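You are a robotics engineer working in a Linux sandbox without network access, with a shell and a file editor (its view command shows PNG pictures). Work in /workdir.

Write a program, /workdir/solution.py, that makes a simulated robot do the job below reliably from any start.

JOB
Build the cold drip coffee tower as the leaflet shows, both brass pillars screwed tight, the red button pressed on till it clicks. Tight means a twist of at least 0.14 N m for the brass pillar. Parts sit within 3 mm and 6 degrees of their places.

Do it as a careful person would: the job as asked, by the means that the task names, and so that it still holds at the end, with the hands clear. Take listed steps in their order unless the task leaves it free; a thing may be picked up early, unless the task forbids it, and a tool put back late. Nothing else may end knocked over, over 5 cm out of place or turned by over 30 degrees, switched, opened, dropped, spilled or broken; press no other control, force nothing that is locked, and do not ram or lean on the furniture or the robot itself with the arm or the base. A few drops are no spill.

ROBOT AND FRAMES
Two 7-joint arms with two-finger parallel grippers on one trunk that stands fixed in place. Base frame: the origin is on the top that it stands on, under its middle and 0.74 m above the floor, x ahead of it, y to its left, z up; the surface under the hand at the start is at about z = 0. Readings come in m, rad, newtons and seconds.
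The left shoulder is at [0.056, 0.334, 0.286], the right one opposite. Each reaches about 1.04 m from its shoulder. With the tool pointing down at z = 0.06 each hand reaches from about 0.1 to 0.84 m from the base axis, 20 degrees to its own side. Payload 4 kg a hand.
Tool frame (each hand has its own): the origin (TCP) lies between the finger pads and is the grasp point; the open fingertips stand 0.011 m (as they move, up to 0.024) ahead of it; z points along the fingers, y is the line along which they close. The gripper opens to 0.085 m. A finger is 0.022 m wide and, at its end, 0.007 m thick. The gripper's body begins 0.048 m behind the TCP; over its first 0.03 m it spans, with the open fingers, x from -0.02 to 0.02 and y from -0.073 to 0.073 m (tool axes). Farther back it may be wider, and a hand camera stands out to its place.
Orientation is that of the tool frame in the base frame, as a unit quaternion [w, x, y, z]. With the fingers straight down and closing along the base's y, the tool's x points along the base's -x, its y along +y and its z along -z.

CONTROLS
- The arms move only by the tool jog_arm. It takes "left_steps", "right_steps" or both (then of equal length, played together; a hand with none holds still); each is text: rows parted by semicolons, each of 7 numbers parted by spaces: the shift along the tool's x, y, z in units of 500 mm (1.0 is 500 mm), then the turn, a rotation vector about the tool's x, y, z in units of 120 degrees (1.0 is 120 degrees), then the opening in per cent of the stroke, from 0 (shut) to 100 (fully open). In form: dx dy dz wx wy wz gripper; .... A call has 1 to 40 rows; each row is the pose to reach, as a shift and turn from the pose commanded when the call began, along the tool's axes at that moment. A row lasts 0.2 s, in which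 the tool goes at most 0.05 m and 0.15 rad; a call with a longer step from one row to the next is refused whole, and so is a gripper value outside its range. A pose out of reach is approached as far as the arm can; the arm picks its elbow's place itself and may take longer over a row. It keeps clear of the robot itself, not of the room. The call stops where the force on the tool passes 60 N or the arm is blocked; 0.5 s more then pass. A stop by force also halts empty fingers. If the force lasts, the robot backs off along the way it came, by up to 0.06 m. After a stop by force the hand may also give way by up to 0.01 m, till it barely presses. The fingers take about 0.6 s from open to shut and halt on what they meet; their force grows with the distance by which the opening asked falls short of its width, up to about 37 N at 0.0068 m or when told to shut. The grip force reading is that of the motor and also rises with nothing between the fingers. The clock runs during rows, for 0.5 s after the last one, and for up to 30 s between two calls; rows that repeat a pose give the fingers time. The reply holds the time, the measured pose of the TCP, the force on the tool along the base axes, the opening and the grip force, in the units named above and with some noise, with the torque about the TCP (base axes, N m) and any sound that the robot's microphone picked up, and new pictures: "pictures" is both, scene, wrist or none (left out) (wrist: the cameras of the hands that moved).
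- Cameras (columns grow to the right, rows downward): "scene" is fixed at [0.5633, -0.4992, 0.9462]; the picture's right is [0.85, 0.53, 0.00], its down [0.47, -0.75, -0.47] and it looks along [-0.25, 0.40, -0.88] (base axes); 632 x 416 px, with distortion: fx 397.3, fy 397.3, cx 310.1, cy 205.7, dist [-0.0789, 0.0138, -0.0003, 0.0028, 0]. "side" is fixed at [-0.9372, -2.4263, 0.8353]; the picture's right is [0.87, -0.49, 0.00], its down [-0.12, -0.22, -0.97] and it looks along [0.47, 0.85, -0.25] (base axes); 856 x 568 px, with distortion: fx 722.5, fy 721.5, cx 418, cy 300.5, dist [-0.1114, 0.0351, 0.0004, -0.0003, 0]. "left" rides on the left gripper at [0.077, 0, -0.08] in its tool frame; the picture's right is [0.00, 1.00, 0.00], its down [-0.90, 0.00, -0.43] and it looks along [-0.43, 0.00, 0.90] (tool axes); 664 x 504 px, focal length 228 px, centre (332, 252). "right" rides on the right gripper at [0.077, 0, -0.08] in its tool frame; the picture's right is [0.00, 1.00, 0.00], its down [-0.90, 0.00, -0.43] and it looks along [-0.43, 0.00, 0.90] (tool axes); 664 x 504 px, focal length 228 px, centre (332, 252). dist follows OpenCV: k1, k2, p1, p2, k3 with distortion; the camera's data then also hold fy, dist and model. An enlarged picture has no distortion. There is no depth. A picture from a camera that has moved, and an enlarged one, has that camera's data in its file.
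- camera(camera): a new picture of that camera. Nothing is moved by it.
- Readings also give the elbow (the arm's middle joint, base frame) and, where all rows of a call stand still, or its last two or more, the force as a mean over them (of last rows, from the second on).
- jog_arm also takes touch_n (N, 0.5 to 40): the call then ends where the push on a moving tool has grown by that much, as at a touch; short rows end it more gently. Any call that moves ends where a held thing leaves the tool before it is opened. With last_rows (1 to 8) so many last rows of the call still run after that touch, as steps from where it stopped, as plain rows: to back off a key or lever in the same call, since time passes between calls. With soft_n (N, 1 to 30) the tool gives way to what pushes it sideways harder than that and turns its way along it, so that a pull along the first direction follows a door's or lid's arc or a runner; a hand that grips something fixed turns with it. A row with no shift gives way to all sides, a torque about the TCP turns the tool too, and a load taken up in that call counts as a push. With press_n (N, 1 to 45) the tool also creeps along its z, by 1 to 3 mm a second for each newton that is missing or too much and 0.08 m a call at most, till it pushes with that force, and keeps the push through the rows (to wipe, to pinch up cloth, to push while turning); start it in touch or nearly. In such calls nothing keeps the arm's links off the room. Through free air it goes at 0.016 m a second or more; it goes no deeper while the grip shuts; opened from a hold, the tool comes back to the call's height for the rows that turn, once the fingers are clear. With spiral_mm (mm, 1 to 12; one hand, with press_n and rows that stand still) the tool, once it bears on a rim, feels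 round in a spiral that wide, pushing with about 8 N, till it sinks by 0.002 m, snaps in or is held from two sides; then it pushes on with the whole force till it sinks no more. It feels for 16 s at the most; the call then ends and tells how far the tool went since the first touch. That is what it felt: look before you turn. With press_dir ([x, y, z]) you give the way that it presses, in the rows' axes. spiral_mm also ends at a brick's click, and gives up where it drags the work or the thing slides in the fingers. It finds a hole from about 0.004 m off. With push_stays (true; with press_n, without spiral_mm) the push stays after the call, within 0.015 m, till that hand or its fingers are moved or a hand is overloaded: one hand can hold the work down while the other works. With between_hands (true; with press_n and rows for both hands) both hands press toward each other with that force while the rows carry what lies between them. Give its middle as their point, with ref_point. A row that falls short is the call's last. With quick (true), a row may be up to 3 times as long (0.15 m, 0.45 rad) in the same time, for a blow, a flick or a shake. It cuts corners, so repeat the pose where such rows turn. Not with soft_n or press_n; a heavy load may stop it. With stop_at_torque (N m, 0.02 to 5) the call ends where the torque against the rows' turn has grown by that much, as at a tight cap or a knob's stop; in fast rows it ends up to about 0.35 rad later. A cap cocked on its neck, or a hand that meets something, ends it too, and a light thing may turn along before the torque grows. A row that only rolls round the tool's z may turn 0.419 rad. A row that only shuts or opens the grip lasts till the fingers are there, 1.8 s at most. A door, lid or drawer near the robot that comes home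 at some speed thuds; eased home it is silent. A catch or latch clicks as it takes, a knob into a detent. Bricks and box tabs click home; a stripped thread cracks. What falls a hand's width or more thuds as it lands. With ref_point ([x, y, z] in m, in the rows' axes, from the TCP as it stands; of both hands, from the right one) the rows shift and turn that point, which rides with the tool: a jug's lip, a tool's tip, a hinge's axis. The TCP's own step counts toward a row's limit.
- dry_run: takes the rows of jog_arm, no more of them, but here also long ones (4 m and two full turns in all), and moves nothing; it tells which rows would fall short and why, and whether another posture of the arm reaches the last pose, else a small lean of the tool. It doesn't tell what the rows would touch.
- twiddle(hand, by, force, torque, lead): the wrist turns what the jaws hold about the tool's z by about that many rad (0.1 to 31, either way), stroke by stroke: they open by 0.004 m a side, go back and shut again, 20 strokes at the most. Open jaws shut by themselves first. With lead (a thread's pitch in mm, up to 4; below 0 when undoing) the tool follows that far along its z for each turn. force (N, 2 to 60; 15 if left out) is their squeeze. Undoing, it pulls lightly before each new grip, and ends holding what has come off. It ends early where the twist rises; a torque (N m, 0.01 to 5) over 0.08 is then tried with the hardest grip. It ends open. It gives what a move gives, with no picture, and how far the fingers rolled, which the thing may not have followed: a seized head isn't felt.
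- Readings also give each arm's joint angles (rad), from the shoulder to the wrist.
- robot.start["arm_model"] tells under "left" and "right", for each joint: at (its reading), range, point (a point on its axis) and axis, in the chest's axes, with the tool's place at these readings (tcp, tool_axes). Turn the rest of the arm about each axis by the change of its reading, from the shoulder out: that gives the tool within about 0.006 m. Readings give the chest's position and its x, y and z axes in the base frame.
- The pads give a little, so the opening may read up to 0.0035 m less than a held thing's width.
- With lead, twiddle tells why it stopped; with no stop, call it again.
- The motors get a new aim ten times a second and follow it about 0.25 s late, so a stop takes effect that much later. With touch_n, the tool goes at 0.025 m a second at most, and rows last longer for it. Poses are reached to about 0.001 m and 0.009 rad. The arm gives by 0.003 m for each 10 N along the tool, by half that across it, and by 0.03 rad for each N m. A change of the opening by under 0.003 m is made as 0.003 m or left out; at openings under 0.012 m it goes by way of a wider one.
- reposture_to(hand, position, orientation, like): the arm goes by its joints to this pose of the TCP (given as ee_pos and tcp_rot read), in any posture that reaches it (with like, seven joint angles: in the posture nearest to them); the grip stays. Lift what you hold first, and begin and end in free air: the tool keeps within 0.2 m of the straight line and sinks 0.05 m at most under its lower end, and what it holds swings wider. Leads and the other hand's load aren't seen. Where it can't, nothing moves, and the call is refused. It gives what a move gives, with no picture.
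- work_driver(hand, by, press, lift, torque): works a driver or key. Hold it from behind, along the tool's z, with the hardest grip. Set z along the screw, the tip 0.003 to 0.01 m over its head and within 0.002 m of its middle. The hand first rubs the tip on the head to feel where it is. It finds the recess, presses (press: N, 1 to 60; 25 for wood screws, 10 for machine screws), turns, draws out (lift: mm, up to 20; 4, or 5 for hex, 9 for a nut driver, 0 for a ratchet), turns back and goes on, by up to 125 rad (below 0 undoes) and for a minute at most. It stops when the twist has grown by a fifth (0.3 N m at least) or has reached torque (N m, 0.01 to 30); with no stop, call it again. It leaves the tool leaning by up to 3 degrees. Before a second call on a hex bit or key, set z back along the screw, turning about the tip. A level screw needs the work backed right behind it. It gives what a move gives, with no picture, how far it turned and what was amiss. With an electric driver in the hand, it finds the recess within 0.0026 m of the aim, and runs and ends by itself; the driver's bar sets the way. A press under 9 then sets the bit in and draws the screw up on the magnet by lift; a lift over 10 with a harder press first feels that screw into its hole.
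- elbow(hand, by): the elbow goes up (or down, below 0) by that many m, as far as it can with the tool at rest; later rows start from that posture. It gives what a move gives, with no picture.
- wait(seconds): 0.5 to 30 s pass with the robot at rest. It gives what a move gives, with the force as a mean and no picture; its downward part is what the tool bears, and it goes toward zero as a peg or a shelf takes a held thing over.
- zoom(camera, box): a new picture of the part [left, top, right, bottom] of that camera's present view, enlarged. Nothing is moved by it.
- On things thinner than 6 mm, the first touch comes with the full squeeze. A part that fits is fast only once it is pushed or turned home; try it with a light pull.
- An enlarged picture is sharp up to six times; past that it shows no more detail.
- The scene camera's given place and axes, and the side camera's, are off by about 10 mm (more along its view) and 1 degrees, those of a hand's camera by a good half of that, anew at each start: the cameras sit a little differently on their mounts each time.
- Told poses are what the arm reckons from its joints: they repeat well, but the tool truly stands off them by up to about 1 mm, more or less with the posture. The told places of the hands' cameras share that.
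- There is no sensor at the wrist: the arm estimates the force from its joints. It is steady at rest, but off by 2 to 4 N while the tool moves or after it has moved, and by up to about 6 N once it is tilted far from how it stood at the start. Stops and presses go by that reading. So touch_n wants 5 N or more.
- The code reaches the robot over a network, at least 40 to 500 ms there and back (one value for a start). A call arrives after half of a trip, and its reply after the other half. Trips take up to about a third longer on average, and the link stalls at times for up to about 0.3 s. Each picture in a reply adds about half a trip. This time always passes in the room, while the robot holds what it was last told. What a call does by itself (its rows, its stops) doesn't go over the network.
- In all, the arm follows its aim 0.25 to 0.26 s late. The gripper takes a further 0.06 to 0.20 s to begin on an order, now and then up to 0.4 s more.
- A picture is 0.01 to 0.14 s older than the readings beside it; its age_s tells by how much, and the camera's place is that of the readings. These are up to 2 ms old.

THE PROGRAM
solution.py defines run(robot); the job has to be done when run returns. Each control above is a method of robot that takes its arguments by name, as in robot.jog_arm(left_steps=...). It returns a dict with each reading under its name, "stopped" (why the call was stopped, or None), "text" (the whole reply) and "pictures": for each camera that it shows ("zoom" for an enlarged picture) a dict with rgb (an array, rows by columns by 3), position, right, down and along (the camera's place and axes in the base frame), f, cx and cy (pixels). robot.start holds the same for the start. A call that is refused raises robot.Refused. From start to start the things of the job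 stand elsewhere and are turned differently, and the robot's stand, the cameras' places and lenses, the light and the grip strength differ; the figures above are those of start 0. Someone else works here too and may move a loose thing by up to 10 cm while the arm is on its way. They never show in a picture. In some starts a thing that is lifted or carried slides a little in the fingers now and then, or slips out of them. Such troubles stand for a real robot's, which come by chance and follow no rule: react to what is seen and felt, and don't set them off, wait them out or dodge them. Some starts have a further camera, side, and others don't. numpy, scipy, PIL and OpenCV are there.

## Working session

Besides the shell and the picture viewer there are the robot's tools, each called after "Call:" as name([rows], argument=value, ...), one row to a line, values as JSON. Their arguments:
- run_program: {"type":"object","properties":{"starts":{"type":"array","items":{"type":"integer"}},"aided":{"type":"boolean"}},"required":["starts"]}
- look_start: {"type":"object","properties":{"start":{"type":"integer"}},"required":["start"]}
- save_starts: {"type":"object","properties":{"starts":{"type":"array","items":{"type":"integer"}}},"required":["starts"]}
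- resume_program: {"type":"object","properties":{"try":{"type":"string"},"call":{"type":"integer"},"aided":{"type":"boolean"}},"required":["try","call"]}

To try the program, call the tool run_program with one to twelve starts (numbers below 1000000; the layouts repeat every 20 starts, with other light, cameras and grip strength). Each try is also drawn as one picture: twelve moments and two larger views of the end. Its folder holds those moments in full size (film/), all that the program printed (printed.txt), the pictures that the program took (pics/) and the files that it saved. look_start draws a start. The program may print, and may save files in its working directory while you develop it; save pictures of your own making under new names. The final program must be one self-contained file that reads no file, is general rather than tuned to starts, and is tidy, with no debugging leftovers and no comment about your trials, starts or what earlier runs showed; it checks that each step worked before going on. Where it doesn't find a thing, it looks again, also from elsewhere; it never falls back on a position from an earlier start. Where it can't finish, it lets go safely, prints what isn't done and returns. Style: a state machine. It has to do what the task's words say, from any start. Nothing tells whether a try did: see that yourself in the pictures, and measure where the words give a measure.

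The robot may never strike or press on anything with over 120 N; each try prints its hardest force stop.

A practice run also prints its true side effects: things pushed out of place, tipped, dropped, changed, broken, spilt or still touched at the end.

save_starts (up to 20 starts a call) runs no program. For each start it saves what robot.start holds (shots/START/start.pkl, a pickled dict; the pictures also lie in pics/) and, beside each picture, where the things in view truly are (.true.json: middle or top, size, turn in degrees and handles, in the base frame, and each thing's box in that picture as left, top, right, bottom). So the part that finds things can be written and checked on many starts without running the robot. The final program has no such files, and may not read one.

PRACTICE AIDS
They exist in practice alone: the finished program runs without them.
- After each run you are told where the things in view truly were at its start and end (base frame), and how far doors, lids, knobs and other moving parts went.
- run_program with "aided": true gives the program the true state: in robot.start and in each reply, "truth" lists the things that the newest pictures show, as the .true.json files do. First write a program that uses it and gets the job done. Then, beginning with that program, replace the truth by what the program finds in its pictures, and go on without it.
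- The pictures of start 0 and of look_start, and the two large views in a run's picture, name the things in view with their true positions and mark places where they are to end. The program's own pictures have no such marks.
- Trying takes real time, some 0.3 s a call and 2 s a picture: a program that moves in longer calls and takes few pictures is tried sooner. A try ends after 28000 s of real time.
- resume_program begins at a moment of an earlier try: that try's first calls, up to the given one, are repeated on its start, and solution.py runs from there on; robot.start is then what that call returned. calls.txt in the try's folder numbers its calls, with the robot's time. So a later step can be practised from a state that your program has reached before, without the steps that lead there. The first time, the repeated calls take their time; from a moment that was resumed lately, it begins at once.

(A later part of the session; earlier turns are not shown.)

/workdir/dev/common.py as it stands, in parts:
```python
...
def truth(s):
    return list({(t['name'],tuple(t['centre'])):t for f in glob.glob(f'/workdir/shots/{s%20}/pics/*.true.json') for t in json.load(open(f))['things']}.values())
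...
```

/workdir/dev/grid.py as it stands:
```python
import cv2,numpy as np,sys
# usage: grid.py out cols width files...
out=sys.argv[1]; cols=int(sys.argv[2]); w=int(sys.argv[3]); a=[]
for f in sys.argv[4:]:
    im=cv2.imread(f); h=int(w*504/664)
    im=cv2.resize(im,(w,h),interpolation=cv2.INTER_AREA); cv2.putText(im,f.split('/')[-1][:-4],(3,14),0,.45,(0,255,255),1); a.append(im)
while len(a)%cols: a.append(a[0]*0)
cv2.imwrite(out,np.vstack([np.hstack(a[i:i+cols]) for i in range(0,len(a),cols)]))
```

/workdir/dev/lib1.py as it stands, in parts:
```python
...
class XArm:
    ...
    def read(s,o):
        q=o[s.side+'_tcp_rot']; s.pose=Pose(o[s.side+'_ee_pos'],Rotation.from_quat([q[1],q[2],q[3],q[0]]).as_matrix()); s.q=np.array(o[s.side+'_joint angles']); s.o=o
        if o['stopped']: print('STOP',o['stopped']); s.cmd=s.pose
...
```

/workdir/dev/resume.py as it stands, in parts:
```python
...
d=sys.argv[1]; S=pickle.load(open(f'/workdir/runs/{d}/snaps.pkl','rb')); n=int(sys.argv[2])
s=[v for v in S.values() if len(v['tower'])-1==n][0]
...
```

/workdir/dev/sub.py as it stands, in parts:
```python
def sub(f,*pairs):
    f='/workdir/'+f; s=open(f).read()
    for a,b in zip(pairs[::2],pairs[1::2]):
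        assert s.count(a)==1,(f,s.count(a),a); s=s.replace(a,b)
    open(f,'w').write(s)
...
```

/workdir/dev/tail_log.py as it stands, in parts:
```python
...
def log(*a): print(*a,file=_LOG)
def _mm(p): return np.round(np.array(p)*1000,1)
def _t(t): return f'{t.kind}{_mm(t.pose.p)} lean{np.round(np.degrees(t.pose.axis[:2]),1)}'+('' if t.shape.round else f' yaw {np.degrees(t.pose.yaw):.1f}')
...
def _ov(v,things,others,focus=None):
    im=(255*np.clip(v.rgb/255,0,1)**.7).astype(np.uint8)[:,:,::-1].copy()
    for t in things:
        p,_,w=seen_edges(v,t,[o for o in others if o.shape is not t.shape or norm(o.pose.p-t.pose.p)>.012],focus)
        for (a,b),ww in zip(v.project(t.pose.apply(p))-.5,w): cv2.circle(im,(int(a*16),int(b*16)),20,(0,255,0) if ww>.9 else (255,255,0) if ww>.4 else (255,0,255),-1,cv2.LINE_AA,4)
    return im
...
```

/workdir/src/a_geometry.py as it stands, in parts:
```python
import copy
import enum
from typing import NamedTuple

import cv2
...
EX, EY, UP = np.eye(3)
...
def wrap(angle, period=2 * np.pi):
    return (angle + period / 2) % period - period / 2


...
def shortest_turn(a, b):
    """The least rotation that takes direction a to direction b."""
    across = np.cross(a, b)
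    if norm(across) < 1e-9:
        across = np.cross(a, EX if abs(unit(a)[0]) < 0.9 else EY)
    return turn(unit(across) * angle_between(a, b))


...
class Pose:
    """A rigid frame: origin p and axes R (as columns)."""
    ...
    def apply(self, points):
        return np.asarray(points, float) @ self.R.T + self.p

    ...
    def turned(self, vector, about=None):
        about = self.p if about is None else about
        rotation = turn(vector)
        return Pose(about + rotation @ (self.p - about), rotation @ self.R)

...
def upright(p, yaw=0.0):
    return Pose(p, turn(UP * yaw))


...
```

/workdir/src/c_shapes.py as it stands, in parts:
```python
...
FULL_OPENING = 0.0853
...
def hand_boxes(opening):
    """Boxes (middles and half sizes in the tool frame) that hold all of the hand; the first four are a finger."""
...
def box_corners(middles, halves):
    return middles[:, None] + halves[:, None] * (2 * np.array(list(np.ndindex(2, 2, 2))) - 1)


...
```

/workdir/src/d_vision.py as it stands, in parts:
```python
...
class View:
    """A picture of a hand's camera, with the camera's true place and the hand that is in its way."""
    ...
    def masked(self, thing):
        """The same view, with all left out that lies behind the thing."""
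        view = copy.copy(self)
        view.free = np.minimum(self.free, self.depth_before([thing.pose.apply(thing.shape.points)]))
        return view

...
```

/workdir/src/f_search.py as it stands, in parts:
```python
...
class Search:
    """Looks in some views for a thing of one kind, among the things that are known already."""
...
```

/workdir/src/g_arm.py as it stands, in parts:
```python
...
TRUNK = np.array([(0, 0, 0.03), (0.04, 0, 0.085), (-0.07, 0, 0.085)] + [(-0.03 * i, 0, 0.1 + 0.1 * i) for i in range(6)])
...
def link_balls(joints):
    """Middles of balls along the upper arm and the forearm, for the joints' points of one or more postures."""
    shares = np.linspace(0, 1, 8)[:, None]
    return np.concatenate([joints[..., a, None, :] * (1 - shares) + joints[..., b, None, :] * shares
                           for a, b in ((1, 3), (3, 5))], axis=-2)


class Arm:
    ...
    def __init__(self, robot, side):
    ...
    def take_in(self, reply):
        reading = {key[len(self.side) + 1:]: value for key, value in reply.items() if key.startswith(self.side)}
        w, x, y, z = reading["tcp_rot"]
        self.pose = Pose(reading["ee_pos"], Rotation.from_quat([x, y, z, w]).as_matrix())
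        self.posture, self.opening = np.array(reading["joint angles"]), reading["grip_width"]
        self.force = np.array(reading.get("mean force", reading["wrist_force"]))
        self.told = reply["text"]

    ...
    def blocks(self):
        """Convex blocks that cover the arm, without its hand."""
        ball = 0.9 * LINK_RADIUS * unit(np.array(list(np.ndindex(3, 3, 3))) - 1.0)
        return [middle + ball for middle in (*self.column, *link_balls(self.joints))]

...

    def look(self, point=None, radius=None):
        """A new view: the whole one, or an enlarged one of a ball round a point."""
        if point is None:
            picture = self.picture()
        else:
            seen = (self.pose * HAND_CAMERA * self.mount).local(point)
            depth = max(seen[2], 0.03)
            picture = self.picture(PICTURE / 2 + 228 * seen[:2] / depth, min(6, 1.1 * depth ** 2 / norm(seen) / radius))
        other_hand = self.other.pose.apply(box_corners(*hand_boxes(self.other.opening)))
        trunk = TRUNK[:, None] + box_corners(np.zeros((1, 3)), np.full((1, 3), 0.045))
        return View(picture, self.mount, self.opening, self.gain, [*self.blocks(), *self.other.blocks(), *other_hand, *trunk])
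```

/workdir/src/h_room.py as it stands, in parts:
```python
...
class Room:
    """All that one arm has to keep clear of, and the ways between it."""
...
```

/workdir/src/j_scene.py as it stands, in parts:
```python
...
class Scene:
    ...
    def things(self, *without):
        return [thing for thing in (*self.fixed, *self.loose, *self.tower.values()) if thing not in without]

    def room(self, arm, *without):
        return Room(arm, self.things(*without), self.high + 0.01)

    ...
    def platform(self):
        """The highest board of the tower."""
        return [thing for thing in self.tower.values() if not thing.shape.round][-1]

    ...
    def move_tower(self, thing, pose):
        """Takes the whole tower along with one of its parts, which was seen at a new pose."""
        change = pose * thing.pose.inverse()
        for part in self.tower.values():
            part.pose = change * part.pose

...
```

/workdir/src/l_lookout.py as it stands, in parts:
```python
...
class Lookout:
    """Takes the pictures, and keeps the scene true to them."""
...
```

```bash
        trunk = TRUNK[:, None] + box_corners(np.zeros((1, 3)), np.full((1, 3), 0.045))
        view = View(picture, self.mount, self.opening, self.gain, [*self.blocks(), *self.other.blocks(), *other_hand, *trunk])
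        return view.masked(self.held) if load and self.load else view
''','''        self.take_in(self.robot.elbow(hand=self.side, by=0.2))
''','''        self.take_in(self.robot.elbow(hand=self.side, by=0.2))
        self.elbow_up = True
''','''        self.aim, self.asked = self.pose, FULL_OPENING
''','''        self.aim, self.asked, self.elbow_up = self.pose, FULL_OPENING, False
''')
sub('/workdir/src/h_room.py','''    def __init__(self, arm, things, walls):
''','''    def __init__(self, arm, things, walls, alone=False):
''','''np.concatenate([TRUNK, other.column, link_balls(other.joints), hand])''','''np.concatenate([TRUNK, other.column, *([] if alone else [link_balls(other.joints), hand])])''')
sub('/workdir/src/j_scene.py','''    def room(self, arm, *without):
        return Room(arm, self.things(*without), self.high + 0.01)
''','''    def room(self, arm, *without, alone=False):
        """The room that an arm has; alone, the other arm is thought away."""
        return Room(arm, self.things(*without), self.high + 0.01, alone)
''','''    def around(self, place, radius):''','''    def relocate(self, thing, pose):
        """Notes a loose thing's new pose; a round one keeps its spin, and the rod takes its socket along."""
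        if thing.shape.round:
            pose = Pose(pose.p, shortest_turn(thing.pose.axis, pose.axis) @ thing.pose.R)
        else:
            pose = pose * upright((0, 0, 0), np.pi * (pose.R[:, 0] @ thing.pose.R[:, 0] < 0))
        thing.pose = pose

    def around(self, place, radius):''')
sub('/workdir/src/j_scene.py','; a round one keeps its spin, and the rod takes its socket along.',', turned about its axis as little as its shape allows.')
sub('/workdir/src/l_lookout.py','''        scene.move_tower(platform, seen.pose.turned(UP * np.pi * round(wrap(seen.pose.yaw - platform.pose.yaw) / np.pi)))
''','''        scene.move_tower(platform, seen.pose.turned(UP * np.pi * (seen.pose.R[:, 0] @ platform.pose.R[:, 0] < 0)))
''')
sub('/workdir/dev/tail_log.py',"    if who!='near':","    if who not in('near','is_gone'):",
"s.n=globals().get('CALL0',0)","s.n=globals().get('CALL0',0); s.g={}",
"            if n not in('zoom','camera') and (extra or opts or o['stopped']):","""            if n not in('zoom','camera'):
                gf=o[side+'_gripper_force']
                if s.g.get(side,0)>8 and gf<0.7*s.g[side] and any(a.load for a in _B[0].arms): extra+=f' GRIPDIP {s.g[side]}->{gf}'
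                s.g[side]=gf
            if n not in('zoom','camera') and (extra or opts or o['stopped']):""",
"a.asked=m[3];","a.asked=m[3]; a.elbow_up=True;",
"        cv2.imwrite(f'f{b.robot.n:03d}_{who}_{thing.kind}{len(_DEPTH)}.jpg'","        if who!='measure_load': cv2.imwrite(f'f{b.robot.n:03d}_{who}_{thing.kind}{len(_DEPTH)}.jpg'",
"        log(f'  fit#{b.robot.n} {who}","        if who=='measure_load': _LF.append((out,e,views,others)); return out\n        log(f'  fit#{b.robot.n} {who}",
"_fit=fit;","_LF=[]; _fit=fit;",
"_near=Search.near","""_ml=Lookout.measure_load
def ml(s,arm,**k):
    h=arm.held; _LF.clear(); o=_ml(s,arm,**k); n=arm.held; d=n.pose.p-h.pose.p; N=_B[0].robot.n
    log(f'  load#{N} {_t(n)} tool-d{_mm(d@arm.pose.R)} '+' '.join(f'{(t.pose.p-h.pose.p)[2]*1000:.1f}:{e}' for t,e,_,_ in _LF)+(' SLID' if o>.003 else ''))
    cv2.imwrite(f'f{N:03d}_load_{n.kind}.jpg',np.hstack([_ov(v,[n],_LF[0][3]) for v in _LF[0][2]]),[1,80]); return o
Lookout.measure_load=ml
_gone=is_gone
def is_gone(t,v,o):
    r=_gone(t,v,o)
    if r: log('  GONE',_t(t))
    return r
_near=Search.near""")
E
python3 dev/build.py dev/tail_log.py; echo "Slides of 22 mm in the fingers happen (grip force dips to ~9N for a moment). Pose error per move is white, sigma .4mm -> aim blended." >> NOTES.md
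```

```text
def sub(f,*pairs):
    f='/workdir/'+f; s=open(f).read()
    for a,b in zip(pairs[::2],pairs[1::2]):
        assert s.count(a)==1,(f,s.count(a),a); s=s.replace(a,b)
    open(f,'w').write(s)
def between(f,a,b,new):
    f='/workdir/'+f; s=open(f).read(); i=s.index(a); j=s.index(b,i) if b else len(s); open(f,'w').write(s[:i]+new+s[j:])
1948 linesTraceback (most recent call last):
  File "<stdin>", line 19, in <module>
  File "<string>", line 2, in sub
FileNotFoundError: [Errno 2] No such file or directory: '/workdir//workdir/src/a_geometry.py'
Traceback (most recent call last):
  File "<stdin>", line 2, in <module>
  File "<string>", line 2, in sub
FileNotFoundError: [Errno 2] No such file or directory: '/workdir//workdir/src/g_arm.py'
```

```bash
cd /workdir && sed -i "s#f='/workdir/'+f;#f=f if f[0]=='/' else '/workdir/'+f;#" dev/sub.py && python3 - <<'E'
exec(open('/workdir/dev/sub.py').read())
sub('/workdir/src/a_geometry.py','import enum\n','import enum\nimport itertools\n')
sub('/workdir/src/g_arm.py','''    def look(self, point=None, radius=None):
        """A new view: the whole one, or an enlarged one of a ball round a point."""
''','''    def look(self, point=None, radius=None, load=True):
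        """A new view: the whole one, or an enlarged one of a ball round a point. With load, that counts as in the way."""
''','''        other_hand = self.other.pose.apply(box_corners(*hand_boxes(self.other.opening)))
        trunk = TRUNK[:, None] + box_corners(np.zeros((1, 3)), np.full((1, 3), 0.045))
        return View(picture, self.mount, self.opening, self.gain, [*self.blocks(), *self.other.blocks(), *other_hand, *trunk])
''','''        other_hand = self.other.pose.apply(box_corners(*hand_boxes(self.other.opening)))
        trunk = TRUNK[:, None] + box_corners(np.zeros((1, 3)), np.full((1, 3), 0.045))
        view = View(picture, self.mount, self.opening, self.gain, [*self.blocks(), *self.other.blocks(), *other_hand, *trunk])
        return view.masked(self.held) if load and self.load else view
''','''        self.take_in(self.robot.elbow(hand=self.side, by=0.2))
''','''        self.take_in(self.robot.elbow(hand=self.side, by=0.2))
        self.elbow_up = True
''','''        self.aim, self.asked = self.pose, FULL_OPENING
''','''        self.aim, self.asked, self.elbow_up = self.pose, FULL_OPENING, False
''')
sub('/workdir/src/h_room.py','''    def __init__(self, arm, things, walls):
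''','''    def __init__(self, arm, things, walls, alone=False):
''','''np.concatenate([TRUNK, other.column, link_balls(other.joints), hand])''','''np.concatenate([TRUNK, other.column, *([] if alone else [link_balls(other.joints), hand])])''')
sub('/workdir/src/j_scene.py','''    def room(self, arm, *without):
        return Room(arm, self.things(*without), self.high + 0.01)
''','''    def room(self, arm, *without, alone=False):
        """The room that an arm has; alone, the other arm is thought away."""
        return Room(arm, self.things(*without), self.high + 0.01, alone)
''','''    def around(self, place, radius):''','''    def relocate(self, thing, pose):
        """Notes a loose thing's new pose, turned about its axis as little as its shape allows."""
        if thing.shape.round:
            pose = Pose(pose.p, shortest_turn(thing.pose.axis, pose.axis) @ thing.pose.R)
        else:
            pose = pose * upright((0, 0, 0), np.pi * (pose.R[:, 0] @ thing.pose.R[:, 0] < 0))
        thing.pose = pose

    def around(self, place, radius):''')
sub('/workdir/src/l_lookout.py','''        scene.move_tower(platform, seen.pose.turned(UP * np.pi * round(wrap(seen.pose.yaw - platform.pose.yaw) / np.pi)))
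''','''        scene.move_tower(platform, seen.pose.turned(UP * np.pi * (seen.pose.R[:, 0] @ platform.pose.R[:, 0] < 0)))
''')
sub('/workdir/dev/tail_log.py',"    if who!='near':","    if who not in('near','is_gone'):",
"s.n=globals().get('CALL0',0)","s.n=globals().get('CALL0',0); s.g={}",
"            if n not in('zoom','camera') and (extra or opts or o['stopped']):","""            if n not in('zoom','camera'):
                gf=o[side+'_gripper_force']
                if s.g.get(side,0)>8 and gf<0.7*s.g[side] and any(a.load for a in _B[0].arms): extra+=f' GRIPDIP {s.g[side]}->{gf}'
                s.g[side]=gf
            if n not in('zoom','camera') and (extra or opts or o['stopped']):""",
"a.asked=m[3];","a.asked=m[3]; a.elbow_up=True;",
"        log(f'  fit#{b.robot.n} {who}","        if who=='measure_load': _LF.append((out,e,views,others)); return out\n        log(f'  fit#{b.robot.n} {who}",
"_fit=fit;","_LF=[]; _fit=fit;",
"_near=Search.near","""_ml=Lookout.measure_load
def ml(s,arm,**k):
    h=arm.held; _LF.clear(); o=_ml(s,arm,**k); n=arm.held; d=n.pose.p-h.pose.p; N=_B[0].robot.n
    log(f'  load#{N} {_t(n)} tool-d{_mm(d@arm.pose.R)} '+' '.join(f'{(t.pose.p-h.pose.p)[2]*1000:.1f}:{e}' for t,e,_,_ in _LF)+(' SLID' if o>.003 else ''))
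    cv2.imwrite(f'f{N:03d}_load_{n.kind}.jpg',np.hstack([_ov(v,[n],_LF[0][3]) for v in _LF[0][2]]),[1,80]); return o
Lookout.measure_load=ml
_gone=is_gone
def is_gone(t,v,o):
    r=_gone(t,v,o)
    if r: log('  GONE',_t(t))
    return r
_near=Search.near""")
E
python3 dev/resume.py 014_start0 6; sed -n 188,196p runs/014_start0/calls.txt
```

```text
1980 lines
resume 014_start0 call 192
188 546.6 s jog_arm
189 548.4 s jog_arm
190 550.1 s jog_arm
191 550.4 s zoom
192 551.0 s zoom
193 559.7 s jog_arm
194 561.8 s jog_arm
195 568.2 s jog_arm
196 568.5 s camera
```

Call:
resume_program(try="014_start0", call=192)

```text
start 0: the program ran to its end; ended at 1135 s after 217 calls; force stops 0; side effects: drip spreader is still touched; picture: runs/015_start0/film.png
truly, at the start (base frame, m): drip tower base middle [0.299, 0.06, 0.061], turned -89.0 degrees; cork coaster middle [0.288, 0.214, 0.021], turned -93.0 degrees; glass carafe middle [0.324, -0.148, 0.036], turned 165.0 degrees; carafe collar middle [0.322, -0.285, 0.015], turned -98.0 degrees; walnut deck middle [0.363, 0.37, 0.02], turned -93.0 degrees; walnut deck middle [0.452, 0.364, 0.02], turned -93.0 degrees; pillar finial middle [0.383, 0.263, 0.019], turned 13.0 degrees; pillar finial middle [0.389, 0.095, 0.011], turned 179.0 degrees; amber coffee chamber middle [0.2, -0.205, 0.026], turned 171.0 degrees; stem filter middle [0.401, -0.239, 0.03], turned -169.0 degrees; drip spreader middle [0.452, -0.006, 0.007], turned -125.0 degrees; drip valve seat middle [0.563, -0.327, 0.02], turned 154.0 degrees; valve rod middle [0.415, -0.337, 0.05], turned -90.0 degrees; blue water tank middle [0.21, -0.325, 0.023], turned -58.0 degrees; tank lid middle [0.163, -0.103, 0.01], turned 24.0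 degrees; brass pillar middle [0.45, 0.244, 0.051], turned -93.0 degrees
truly, at the end (base frame, m): drip tower base middle [0.299, 0.06, 0.061], turned -89.0 degrees; cork coaster middle [0.298, 0.06, 0.022], turned -63.0 degrees; glass carafe middle [0.298, 0.06, 0.052], turned 145.0 degrees; carafe collar middle [0.299, 0.059, 0.081], turned -87.0 degrees; walnut deck middle [0.298, 0.06, 0.104], turned 91.0 degrees; walnut deck middle [0.452, 0.364, 0.02], turned -93.0 degrees; pillar finial middle [0.383, 0.263, 0.019], turned 13.0 degrees; pillar finial middle [0.389, 0.095, 0.011], turned 179.0 degrees; amber coffee chamber middle [0.297, 0.058, 0.125], turned -73.0 degrees; stem filter middle [0.298, 0.057, 0.125], turned -145.0 degrees; drip spreader middle [0.295, 0.062, 0.163], turned -131.0 degrees; drip valve seat middle [0.563, -0.327, 0.02], turned 154.0 degrees; valve rod middle [0.415, -0.337, 0.05], turned -90.0 degrees; blue water tank middle [0.21, -0.325, 0.023], turned -58.0 degrees; tank lid middle [0.163, -0.103, 0.01], turned 24.0 degrees; brass pillar middle [0.298, 0.118, 0.151], turned -126.0 degrees
spreader, insert: it stays 12 mm above its place
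spreader, insert: it stays 14 mm above its place
spreader, insert: it stays 16 mm above its place
spreader, insert: it stays 16 mm above its place
spreader, insert: it stays 15 mm above its place
spreader, insert: it stays 14 mm above its place
spreader, insert: it stays 15 mm above its place
Not done: spreader, upper deck, first finial, second finial, seat, rod, tank, lid, button
```

```bash
cd /workdir && cut -c1-250 runs/015_start0/log.txt | grep -v '^  search' | head -90
```

```text
== approach chamber right #192 t0 real770
  plan left yaw -10 open 66 q [ 0.88  0.9  -0.92  1.3   0.71  1.28  1.51]
locate chamber left #194 t558.8 real783
  near 0.58 chamber[ 200.9 -203.9   -0.1] lean[0. 0.]
pick chamber left #196 t558.8 real788
  fit#198 pick chamber[ 200.6 -203.8   -0. ] lean[0. 0.] d[-0.4  0.2  0.1] tool-d[ 0.4  0.1 -0.1] ev[0.55]
  #200 t566.0 jog_arm {'touch_n': 12} p[ 200.3 -203.5   43.5] F[-0.3, -1.1, 0.9] w66.0 g0.1 
  grip 42.1
carry chamber left #202 t569.4 real804
  load#203 chamber[ 200.5 -203.3   40.1] lean[ 0.2 -0.2] tool-d[0.6 1.1 0.5] -0.5:[0.48] -0.5:[0.48] -11.9:[0.24]
  yaw 50 q [-0.06  0.27 -0.92  1.78  0.23  1.21  1.34] grip 42.1
align chamber left #204 t575.1 real818
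  load#205 chamber[338.8 107.2 229.9] lean[ 0.1 -0.2] tool-d[-1.3 -0.7 -0.9] 0.9:[0.45] -1.7:[0.37] -15.7:[0.16]
  fit#206 track_tower deck[298.3  60.2 100. ] lean[0. 0.] yaw 91.1 d[-0.   0.1 -0.2] tool-d[-0.   0.1  0.2] ev[0.69]
  fit#207 measure_mate deck[298.3  60.3 100. ] lean[0. 0.] yaw 91.1 d[ 0.   0.1 -0. ] tool-d[-0.1  0.   0. ] ev[0.79]
  #211 t585.7 jog_arm {'touch_n': 7.0} p[298.8  60.1 159.9] F[1.0, -0.3, 0.9] w42.1 g36.1 
  fit#213 side_view deck[297.7  59.  100.7] lean[0. 0.] yaw 91.1 d[-0.6 -1.2  0.7] tool-d[ 1.3 -0.3 -0.7] ev[0.5]
  load#213 chamber[298.7  61.  116.1] lean[ 0.1 -0. ] tool-d[-0.   0.3  0.2] -0.2:[0.47, 0.32] -0.2:[0.47, 0.32] -17.0:[0.18, 0.11]
insert chamber left #213 t585.7 real849
  #216 t592.5 jog_arm {'touch_n': 7.0} p[299.   58.9 137.9] F[0.7, -0.1, 0.5] w42.1 g36.0 stopped in row 11 (left hand): TOUCH
  RESULT chamber off [ 0.5 -0.5  0.1]
release chamber left #216 t592.5 real861
verify chamber left #218 t595.6 real866
  fit#221 side_view deck[297.6  59.1 100.6] lean[0. 0.] yaw 91.1 d[-0.8 -1.1  0.6] tool-d[ 1.4 -0.1 -0.6] ev[0.49]
  fit#221 inspect chamber[299.1  59.8  93.8] lean[ 0.1 -0.1] d[ 0.7 -0.5 -0.2] tool-d[-0.1 -0.9  0.2] ev[0.57, 0.51]
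== approach filter left #221 t597.0 real873
  plan right yaw 130 open 36 q [ 0.07  0.33 -0.24  2.04  0.11  0.79 -1.25]
locate filter right #223 t608.5 real888
  near 0.61 filter[ 400.2 -238.9    7.9] lean[0. 0.]
pick filter right #225 t608.5 real892
  fit#227 pick filter[ 400.  -239.3    7.9] lean[0. 0.] d[-0.1 -0.5  0. ] tool-d[ 0.3  0.4 -0. ] ev[0.51]
  #229 t614.5 jog_arm {'touch_n': 12} p[ 399.9 -239.1   67. ] F[-1.2, 1.4, 2.0] w35.6 g0.2 
  grip 12.0
carry filter right #231 t617.4 real906
  load#232 filter[ 397.7 -236.8   43.8] lean[ 0.3 -0.4] tool-d[-3.4  0.3  4.8] -0.8:[0.51] -4.8:[0.63] -11.1:[0.37] SLID
  yaw 130 q [ 0.81  0.48 -0.53  1.34  0.24  1.39 -2.21] grip 12.0
align filter right #233 t623.0 real920
  load#234 filter[259.7 106.  230. ] lean[-0.  0.] tool-d[-0.1 -0.3 -0.8] 0.8:[0.69] 0.1:[0.71] -14.1:[0.31]
  fit#235 track_tower deck[297.2  59.8 100.1] lean[0. 0.] yaw 91.1 d[-1.1 -0.4  0.1] tool-d[-0.4  1.1 -0.1] ev[0.54]
  fit#236 measure_mate chamber[298.   59.   93.7] lean[0. 0.] d[ 0.  -0.4 -0.3] tool-d[0.3 0.3 0.3] ev[0.59]
  #239 t631.4 jog_arm {'touch_n': 7.0} p[299.4  56.7 216.7] F[-0.7, -0.8, 1.3] w12.0 g27.7 
  fit#241 side_view deck[298.   59.5 100.6] lean[0. 0.] yaw 91.1 d[ 0.8 -0.3  0.6] tool-d[ 0.8 -0.4 -0.6] ev[0.54]
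  load#241 filter[297.9  57.7 155.1] lean[ 0.4 -0.8] tool-d[ 0.6  0.5 -1.8] 1.8:[0.63, 0.12] -1.5:[0.68, 0.07] -17.1:[0.26, -0.02]
insert filter right #241 t631.4 real948
  #243 t636.5 jog_arm {'touch_n': 7.0} p[298.5  59.4 202.8] F[0.2, 0.0, 1.0] w11.7 g27.1 stopped in row 7 (right hand): TOUCH
  #244 t656.1 jog_arm {'press_n': 10, 'spiral_mm': 3} p[300.2  57.1 163.8] F[-2.0, 1.7, 8.3] w11.7 g27.2 the right tool went since the first touch: [0.001, -0.0012, 0.0001]
  RESULT filter off [ 1.  -1.4  4.5]
release filter right #244 t656.1 real1036
verify filter right #246 t659.4 real1046
  fit#249 side_view deck[298.1  59.6 100.7] lean[0. 0.] yaw 91.1 d[ 0.9 -0.1  0.6] tool-d[ 0.7 -0.6 -0.6] ev[0.51]
  fit#249 inspect filter[295.9  59.1 104.2] lean[ 0.4 -0.3] d[-2.1  0.1  6.5] tool-d[-1.3  1.6 -6.5] ev[0.01, 0.0]
== approach spreader right #249 t661.1 real1054
  plan right yaw 120 open 70 q [ 0.52  0.64 -0.27  1.49  0.19  1.04 -1.89]
locate spreader right #250 t670.6 real1069
  near 0.85 spreader[451.5  -6.   -0.2] lean[0. 0.]
pick spreader right #252 t670.6 real1073
  fit#254 pick spreader[451.5  -6.   -0.7] lean[0. 0.] d[ 0.   0.  -0.4] tool-d[-0.  -0.   0.4] ev[0.54]
  #256 t676.8 jog_arm {'touch_n': 12} p[452.2  -6.1  26.5] F[-1.3, 1.3, 2.0] w69.9 g0.0 
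  grip 46.0
carry spreader right #258 t680.1 real1088
  load#259 spreader[450.9  -5.5  39.3] lean[-1.   1.7] tool-d[-0.2  0.9  0.6] -0.6:[0.46] -2.6:[0.42] -11.8:[0.24]
  yaw 130 q [ 0.85  0.46 -0.41  1.46  0.16  1.23 -2.15] grip 46.0
align spreader right #260 t684.7 real1100
  load#261 spreader[257.5 106.7 227.8] lean[ 2.8 -3.4] tool-d[-2.1 -0.1  1.7] 0.8:[0.6] -1.6:[0.65] -12.9:[0.31]
  fit#262 track_tower deck[297.4  59.5  99.8] lean[0. 0.] yaw 91.0 d[ 0.2 -0.3 -0.3] tool-d[0.4 0.1 0.3] ev[0.52]
  fit#263 measure_mate chamber[298.1  59.5  93.7] lean[0. 0.] d[-0.   0.4 -0.1] tool-d[-0.3 -0.2  0.1] ev[0.11]
  #265 t691.7 jog_arm {'touch_n': 7.0} p[299.6  58.6 184.4] F[-0.7, -0.2, 4.8] w46.0 g36.2 
  fit#267 side_view deck[298.1  59.6 100.7] lean[0. 0.] yaw 91.0 d[0.7 0.1 0.9] tool-d[ 0.4 -0.6 -0.9] ev[0.52]
  load#267 spreader[299.1  58.1 156.1] lean[-0.4  0.5] tool-d[ 1.6 -0.1 -1.1] 1.1:[0.58, 0.05] -1.0:[0.64, 0.03] -14.0:[0.27, 0.0]
insert spreader right #267 t691.7 real1126
  #272 t699.3 jog_arm {'touch_n': 7.0} p[299.2  61.  183.6] F[-0.2, 0.1, 4.3] w46.0 g35.2 stopped in row 4 (right hand): TOUCH
  #273 t716.7 jog_arm {'press_n': 10, 'spiral_mm': 3} p[299.1  60.7 180.9] F[-2.0, -1.8, 7.3] w46.0 g35.7 the right tool went since the first touch: [0.0, -0.0011, -0.0023]
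  #274 t718.2 jog_arm {'touch_n': 7.0} p[298.9  60.3 180.9] F[-2.0, -0.6, 1.3] w46.0 g36.2 stopped in row 3 (right hand): TOUCH
  #275 t735.7 jog_arm {'press_n': 10, 'spiral_mm': 3} p[298.6  62.2 179.5] F[2.3, -2.5, 10.3] w46.0 g35.6 the right tool went since the first touch: [-0.0005, 0.0018, -0.0015]
  !! Trouble it stays 12 mm above its place
recover spreader right #275 t735.7 real1264
carry spreader right #276 t737.5 real1270
  load#277 spreader[294.6  63.4 185.7] lean[ 2.9 -2.7] tool-d[-2.3 -0.2  1. ] 1.3:[0.53] -1.1:[0.62] -11.7:[0.28]
  yaw 130 q [ 1.    0.5  -0.31  1.4   0.24  1.33 -2.22] grip 46.0
align spreader right #278 t740.6 real1278
  load#279 spreader[258.5 104.5 226.7] lean[0.2 0.3] tool-d[ 0.  -0.3 -0.1] 0.2:[0.72] -1.6:[0.67] -17.0:[0.29]
  fit#280 track_tower deck[297.3  59.6  99.9] lean[0. 0.] yaw 91.0 d[-0.1  0.2  0.2] tool-d[-0.2 -0.  -0.2] ev[0.57]
  fit#281 measure_mate chamber[299.2  61.1  94.2] lean[0. 0.] d[1.2 1.8 0.3] tool-d[-0.6 -2.1 -0.3] ev[0.37]
  #284 t748.5 jog_arm {'touch_n': 7.0} p[299.7  60.7 182.5] F[-0.2, -0.1, 2.0] w46.0 g35.3 
  fit#286 side_view deck[298.1  59.7 100.7] lean[0. 0.] yaw 91.0 d[0.9 0.1 0.7] tool-d[ 0.6 -0.7 -0.7] ev[0.55]
  load#286 spreader[299.7  59.6 155.8] lean[-0.7  0.9] tool-d[ 1.6  0.4 -2.5] 2.7:[0.65, 0.06] 0.1:[0.69, -0.02] -18.0:[0.26, 0.02] SLID
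insert spreader right #286 t748.5 real1302
  #288 t752.6 jog_arm {'touch_n': 7.0} p[299.   62.2 181. ] F[0.2, 0.5, 3.2] w45.5 g35.3 stopped in row 4 (right hand): TOUCH
  #289 t770.0 jog_arm {'press_n': 10, 'spiral_mm': 3} p[299.5  63.8 180.6] F[-4.3, -1.5, 10.9] w45.5 g35.2 the right tool went since the first touch: [0.0003, 0.0018, -0.0003]
  #290 t771.6 jog_arm {'touch_n': 7.0} p[299.9  63.6 181. ] F[-1.5, 0.7, 3.7] w45.5 g35.4 stopped in row 4 (right hand): TOUCH
```

```bash
cd /workdir && python3 dev/grid.py /tmp/g.png 1 1328 runs/015_start0/f241_load* runs/015_start0/f249_inspect* runs/015_start0/f267_load*
```

```text
(no output)
```

View /tmp/g.png

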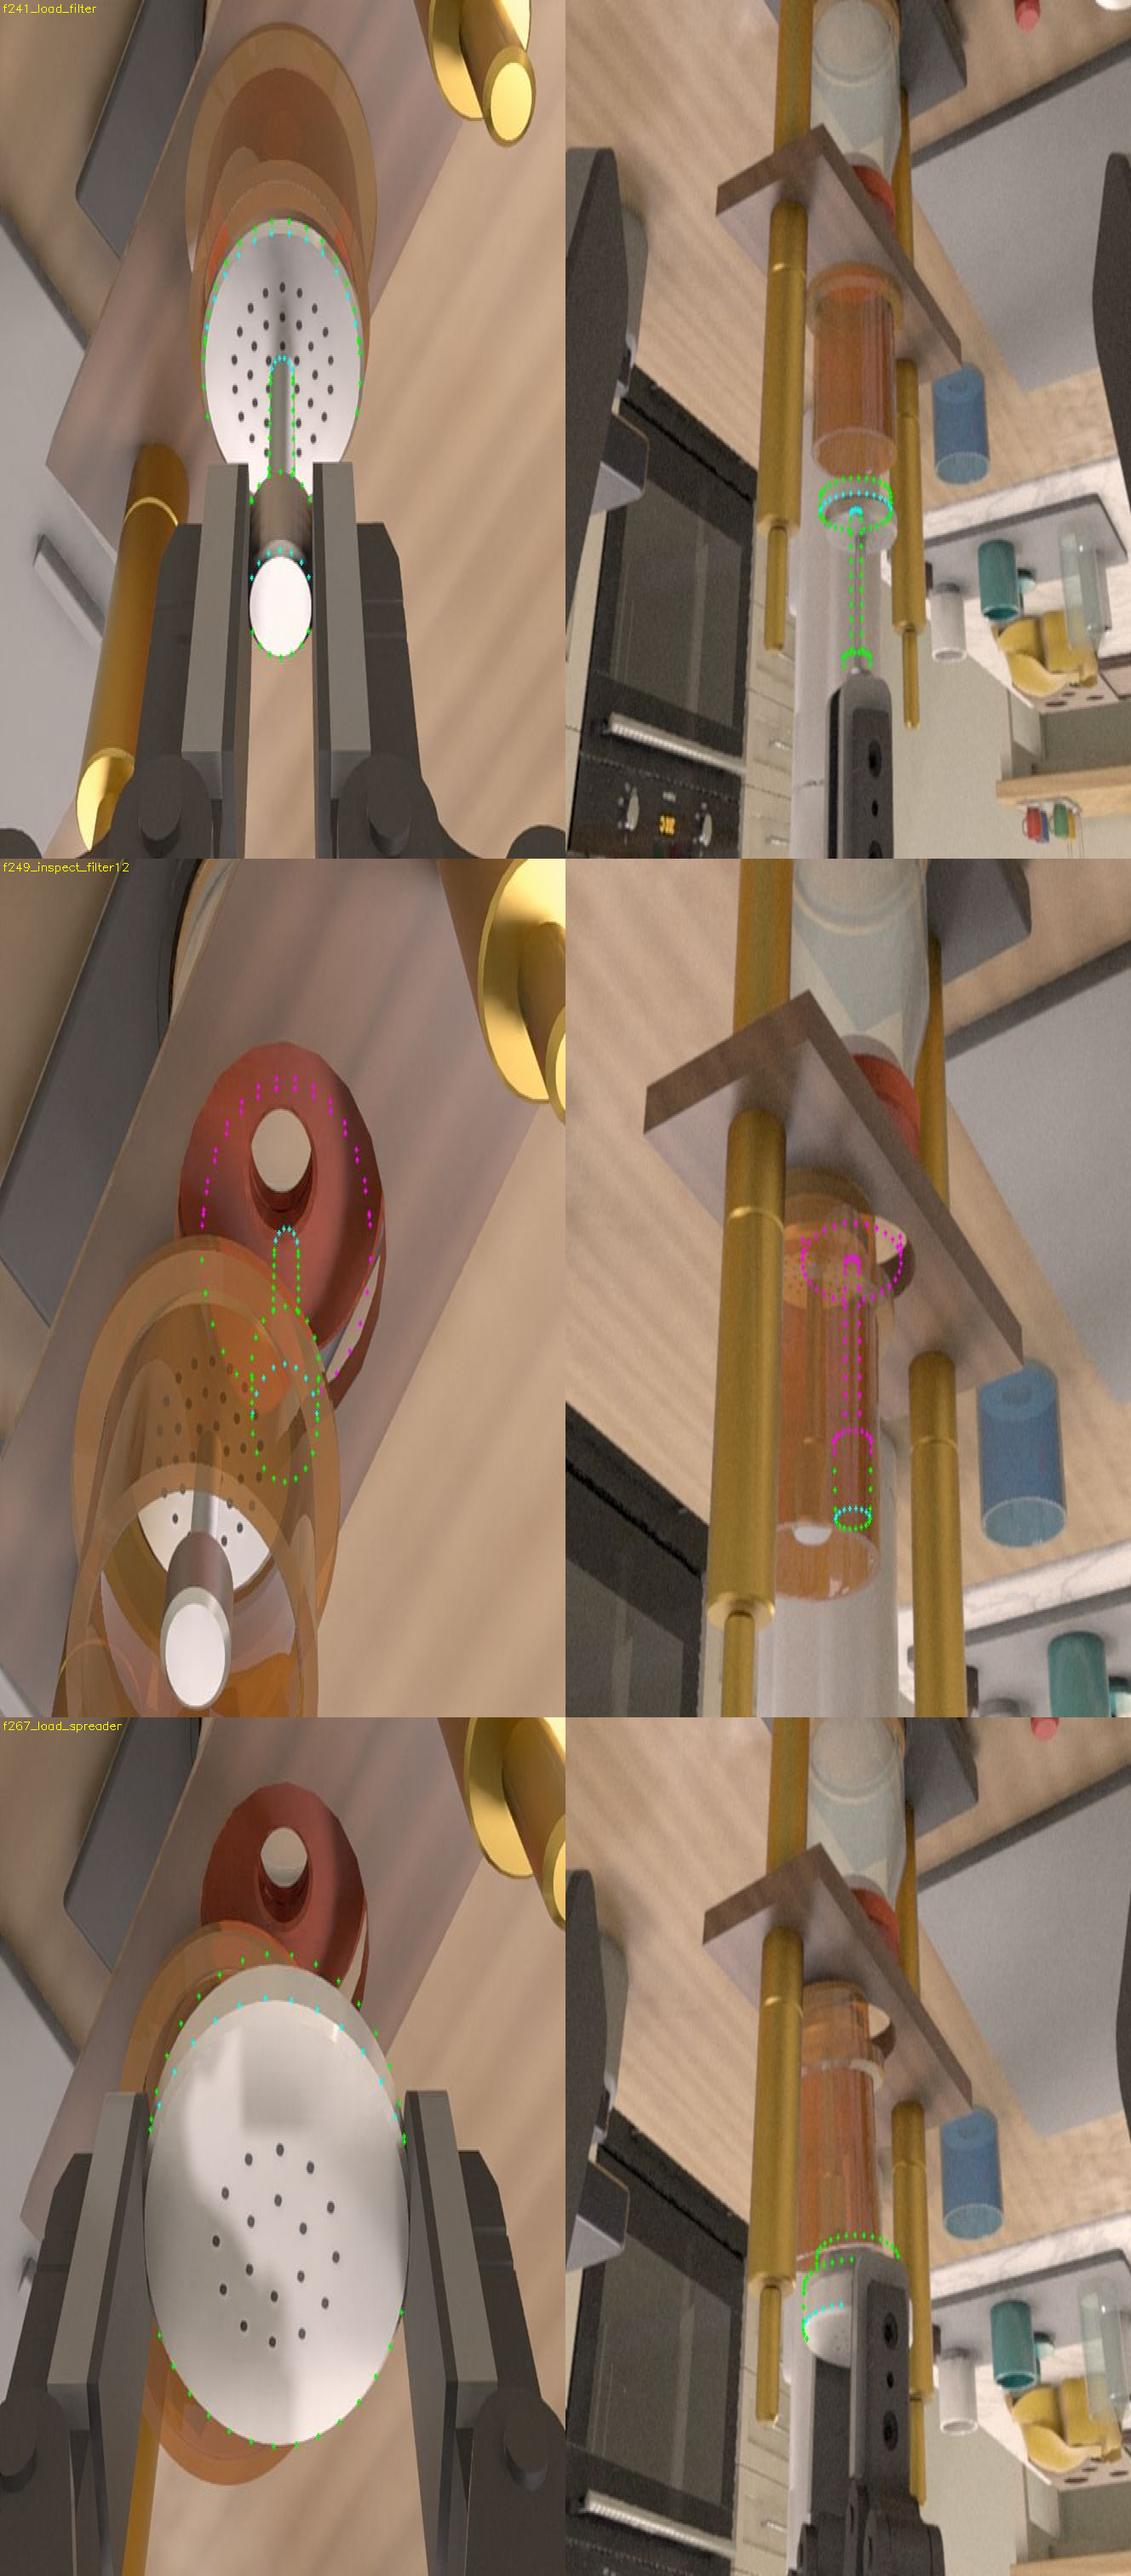

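```bash
cd /workdir && df -h /workdir | tail -1; du -sh runs; cat dev/dims.py; python3 - <<'E'
exec(open('dev/common.py').read())
for t in truth(0): print(t['name'],t['size'],t['foot_top_z'],{k:v for k,v in t.items() if k not in('name','size','foot_top_z','centre','yaw','tilt','box')})
E
ls runs/015_start0/pics | grep png | head -30 | tr '\n' ' '; ls runs/007_start0 runs/008_start0 | tr '\n' ' '
```

```text
/dev/vda        252G  2.2G   79G   3% /
417M	runs
exec(open('dev/common.py').read())
def allrows(sh,eye): return np.concatenate([sh.creases]+[r for b in sh.bodies for r in b.limbs(eye)])
def refine(build,par,groups,widths=(2,1.5,1,.7,.5,.4,.3,.3,.25,.25),sig=None,verbose=True):
    """groups: list of [pose, views, leeway, others]; par: dict name->value (all free); returns par"""
    names=list(par); x=np.array([par[n] for n in names],float); x0=x.copy(); sg=np.array([(sig or {}).get(n,1.) for n in names])
    P0=[g[0] for g in groups]; mv=[np.zeros(g[2].shape[1]) for g in groups]
    for w in widths:
        mk=lambda x: build(**dict(zip(names,x)))
        sh=mk(x); shs=[mk(x+1e-4*e) for e in np.eye(len(x))]; SHAPES['_']=sh
        n=len(x)+sum(len(m) for m in mv); rowsJ=[];rowsF=[];rowsW=[];rowsS=[]; o=len(x)
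        for g,m in zip(groups,mv):
            pose=g[0]
            for v in g[1]:
                eye=pose.local(v.camera.p); R=allrows(sh,eye)
                p,t,wt=seen_edges(v,Thing('_',pose),g[3] if len(g)>3 else ())
                if len(p)<4: continue
                from scipy.spatial import cKDTree
                idx=cKDTree(R[:,0]).query(p)[1]
                D=[]
                for s in shs:
                    Q=allrows(s,eye); D.append((Q[idx,0]-p)/1e-4 if len(Q)==len(R) else p*0)
                pw=pose.apply(p); uv,nm=image_normals(v,pw,t@pose.R.T); px=v.pixel_size(pw.mean(0)); span=max(w*MM/px,1.3)
                f,pl=find_edges(v,uv,nm,span); J6=edge_jacobian(v,pw,nm,pose.p)
                J=np.zeros((len(p),n)); J[:,o:o+len(m)]=J6@g[2]
                for k,d in enumerate(D): J[:,k]=np.sum(J6[:,:3]*(d@pose.R.T),1)
                rowsJ.append(J);rowsF.append(f);rowsW.append(wt*pl/np.hypot(.4*span,.1*MM/px)**2);rowsS.append(np.full(len(f),span))
            o+=len(m)
        J,F,W,S=map(np.concatenate,(rowsJ,rowsF,rowsW,rowsS)); pr=np.r_[1/sg**2,np.ones(n-len(x))]; cur=np.concatenate([x-x0]+mv); st=np.zeros(n)
        for _ in range(4):
            T=W/(1+((F-J@st)/(.4*S))**2); A=J.T@(J*T[:,None])+np.diag(pr); st=np.linalg.solve(A,J.T@(T*F)-pr*cur)
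        x=x+st[:len(x)]; o=len(x)
        for i,g in enumerate(groups):
            mv[i]=mv[i]+st[o:o+len(mv[i])]; o+=len(mv[i]); c=g[2]@mv[i]; g[0]=P0[i].turned(c[3:]).moved(c[:3])
    sd=np.sqrt(np.diag(np.linalg.inv(A)))[:len(x)]
    if verbose: print('  '.join(f'{n}={v:.2f}({s:.2f})' for n,v,s in zip(names,x,sd)))
    SHAPES['_']=mk(x); return dict(zip(names,x))
drip tower base [0.16, 0.09, 0.121] [0.0, 0.121] {}
cork coaster [0.058, 0.058, 0.009] [0.016, 0.025] {}
glass carafe [0.056, 0.056, 0.056] [0.008, 0.064] {}
carafe collar [0.046, 0.046, 0.014] [0.008, 0.022] {}
walnut deck [0.152, 0.06, 0.008] [0.016, 0.024] {}
walnut deck [0.152, 0.06, 0.008] [0.016, 0.024] {}
pillar finial [0.018, 0.018, 0.023] [0.008, 0.031] {}
pillar finial [0.018, 0.018, 0.023] [0.0, 0.023] {}
amber coffee chamber [0.052, 0.052, 0.052] [0.0, 0.052] {}
stem filter [0.034, 0.034, 0.044] [0.008, 0.052] {}
drip spreader [0.046, 0.046, 0.014] [0.0, 0.014] {}
drip valve seat [0.054, 0.054, 0.04] [0.0, 0.04] {}
valve rod [0.005, 0.005, 0.085] [0.008, 0.093] {}
blue water tank [0.058, 0.058, 0.046] [0.0, 0.046] {}
tank lid [0.058, 0.058, 0.02] [0.0, 0.021] {}
brass pillar [0.018, 0.018, 0.087] [0.008, 0.095] {}
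229_zoom.png 232_left.png 233_zoom.png 235_zoom.png 240_zoom.png 243_zoom.png 244_zoom.png 245_zoom.png 250_zoom.png 251_zoom.png 258_zoom.png 259_zoom.png 263_right.png 264_zoom.png 266_zoom.png 271_zoom.png 273_zoom.png 274_zoom.png 275_zoom.png 279_zoom.png 280_zoom.png 288_zoom.png 289_zoom.png 291_right.png 292_zoom.png 294_zoom.png 299_zoom.png 301_zoom.png 302_zoom.png 303_zoom.png runs/007_start0: button_look.json button_look.png button_own.json button_own.png button_side.json button_side.png button_under.json button_under.png cal_left.json cal_left.png cal_right.json cal_right.png calls.txt carafe_look.json carafe_look.png carafe_own.json carafe_own.png carafe_side.json carafe_side.png carafe_under.json carafe_under.png carafe_wide.json carafe_wide.png chamber_look.json chamber_look.png chamber_own.json chamber_own.png chamber_side.json chamber_side.png chamber_under.json chamber_under.png collar_look.json collar_look.png collar_own.json collar_own.png collar_side.json collar_side.png collar_under.json collar_under.png film film.png filter_look.json filter_look.png filter_own.json filter_own.png filter_side.json filter_side.png filter_under.json filter_under.png log.txt pics printed.txt rod_look.json rod_look.png rod_own.json rod_own.png rod_side.json rod_side.png rod_under.json rod_under.png solution.py  runs/008_start0: button_look.json button_look.png button_own.json button_own.png button_side.json button_side.png button_under.json button_under.png cal_left.json cal_left.png cal_right.json cal_right.png calls.txt film film.png filter_look.json filter_look.png filter_own.json filter_own.png filter_side.json filter_side.png filter_under.json filter_under.png log.txt pics printed.txt rod_look.json rod_look.png rod_own.json rod_own.png rod_side.json rod_side.png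 rod_under.json rod_under.png solution.py 
```

```bash
cd /workdir && ls runs/007_start*/*_under.png runs/008_start*/*_under.png | tr '\n' ' '; python3 - <<'E'
import cv2,glob,numpy as np
ims=[]
for k in 'filter spreader chamber finial seat tank lid button'.split():
    for w in('side','under'):
        f=sorted(glob.glob(f'/workdir/runs/00[78]_start*/{k}_{w}.png'))
        im=cv2.imread(f[-1]) if f else np.zeros((504,664,3),np.uint8)
        im=(255*(im/255)**.6).astype(np.uint8); im=cv2.resize(im,(448,340),interpolation=cv2.INTER_AREA); cv2.putText(im,f'{k} {w}',(5,15),0,.5,(0,255,255)); ims.append(im)
cv2.imwrite('/tmp/g.png',np.vstack([np.hstack(ims[i:i+4]) for i in range(0,16,4)]))
E
```

```text
runs/007_start0/button_under.png runs/007_start0/carafe_under.png runs/007_start0/chamber_under.png runs/007_start0/collar_under.png runs/007_start0/filter_under.png runs/007_start0/rod_under.png runs/007_start16/lid_under.png runs/007_start16/seat_under.png runs/007_start16/spreader_under.png runs/007_start16/tank_under.png runs/007_start3/coaster_under.png runs/007_start3/deck_under.png runs/007_start3/finial_under.png runs/007_start3/pillar_under.png runs/008_start0/button_under.png runs/008_start0/filter_under.png runs/008_start0/rod_under.png runs/008_start2/chamber_under.png runs/008_start2/spreader_under.png 
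```

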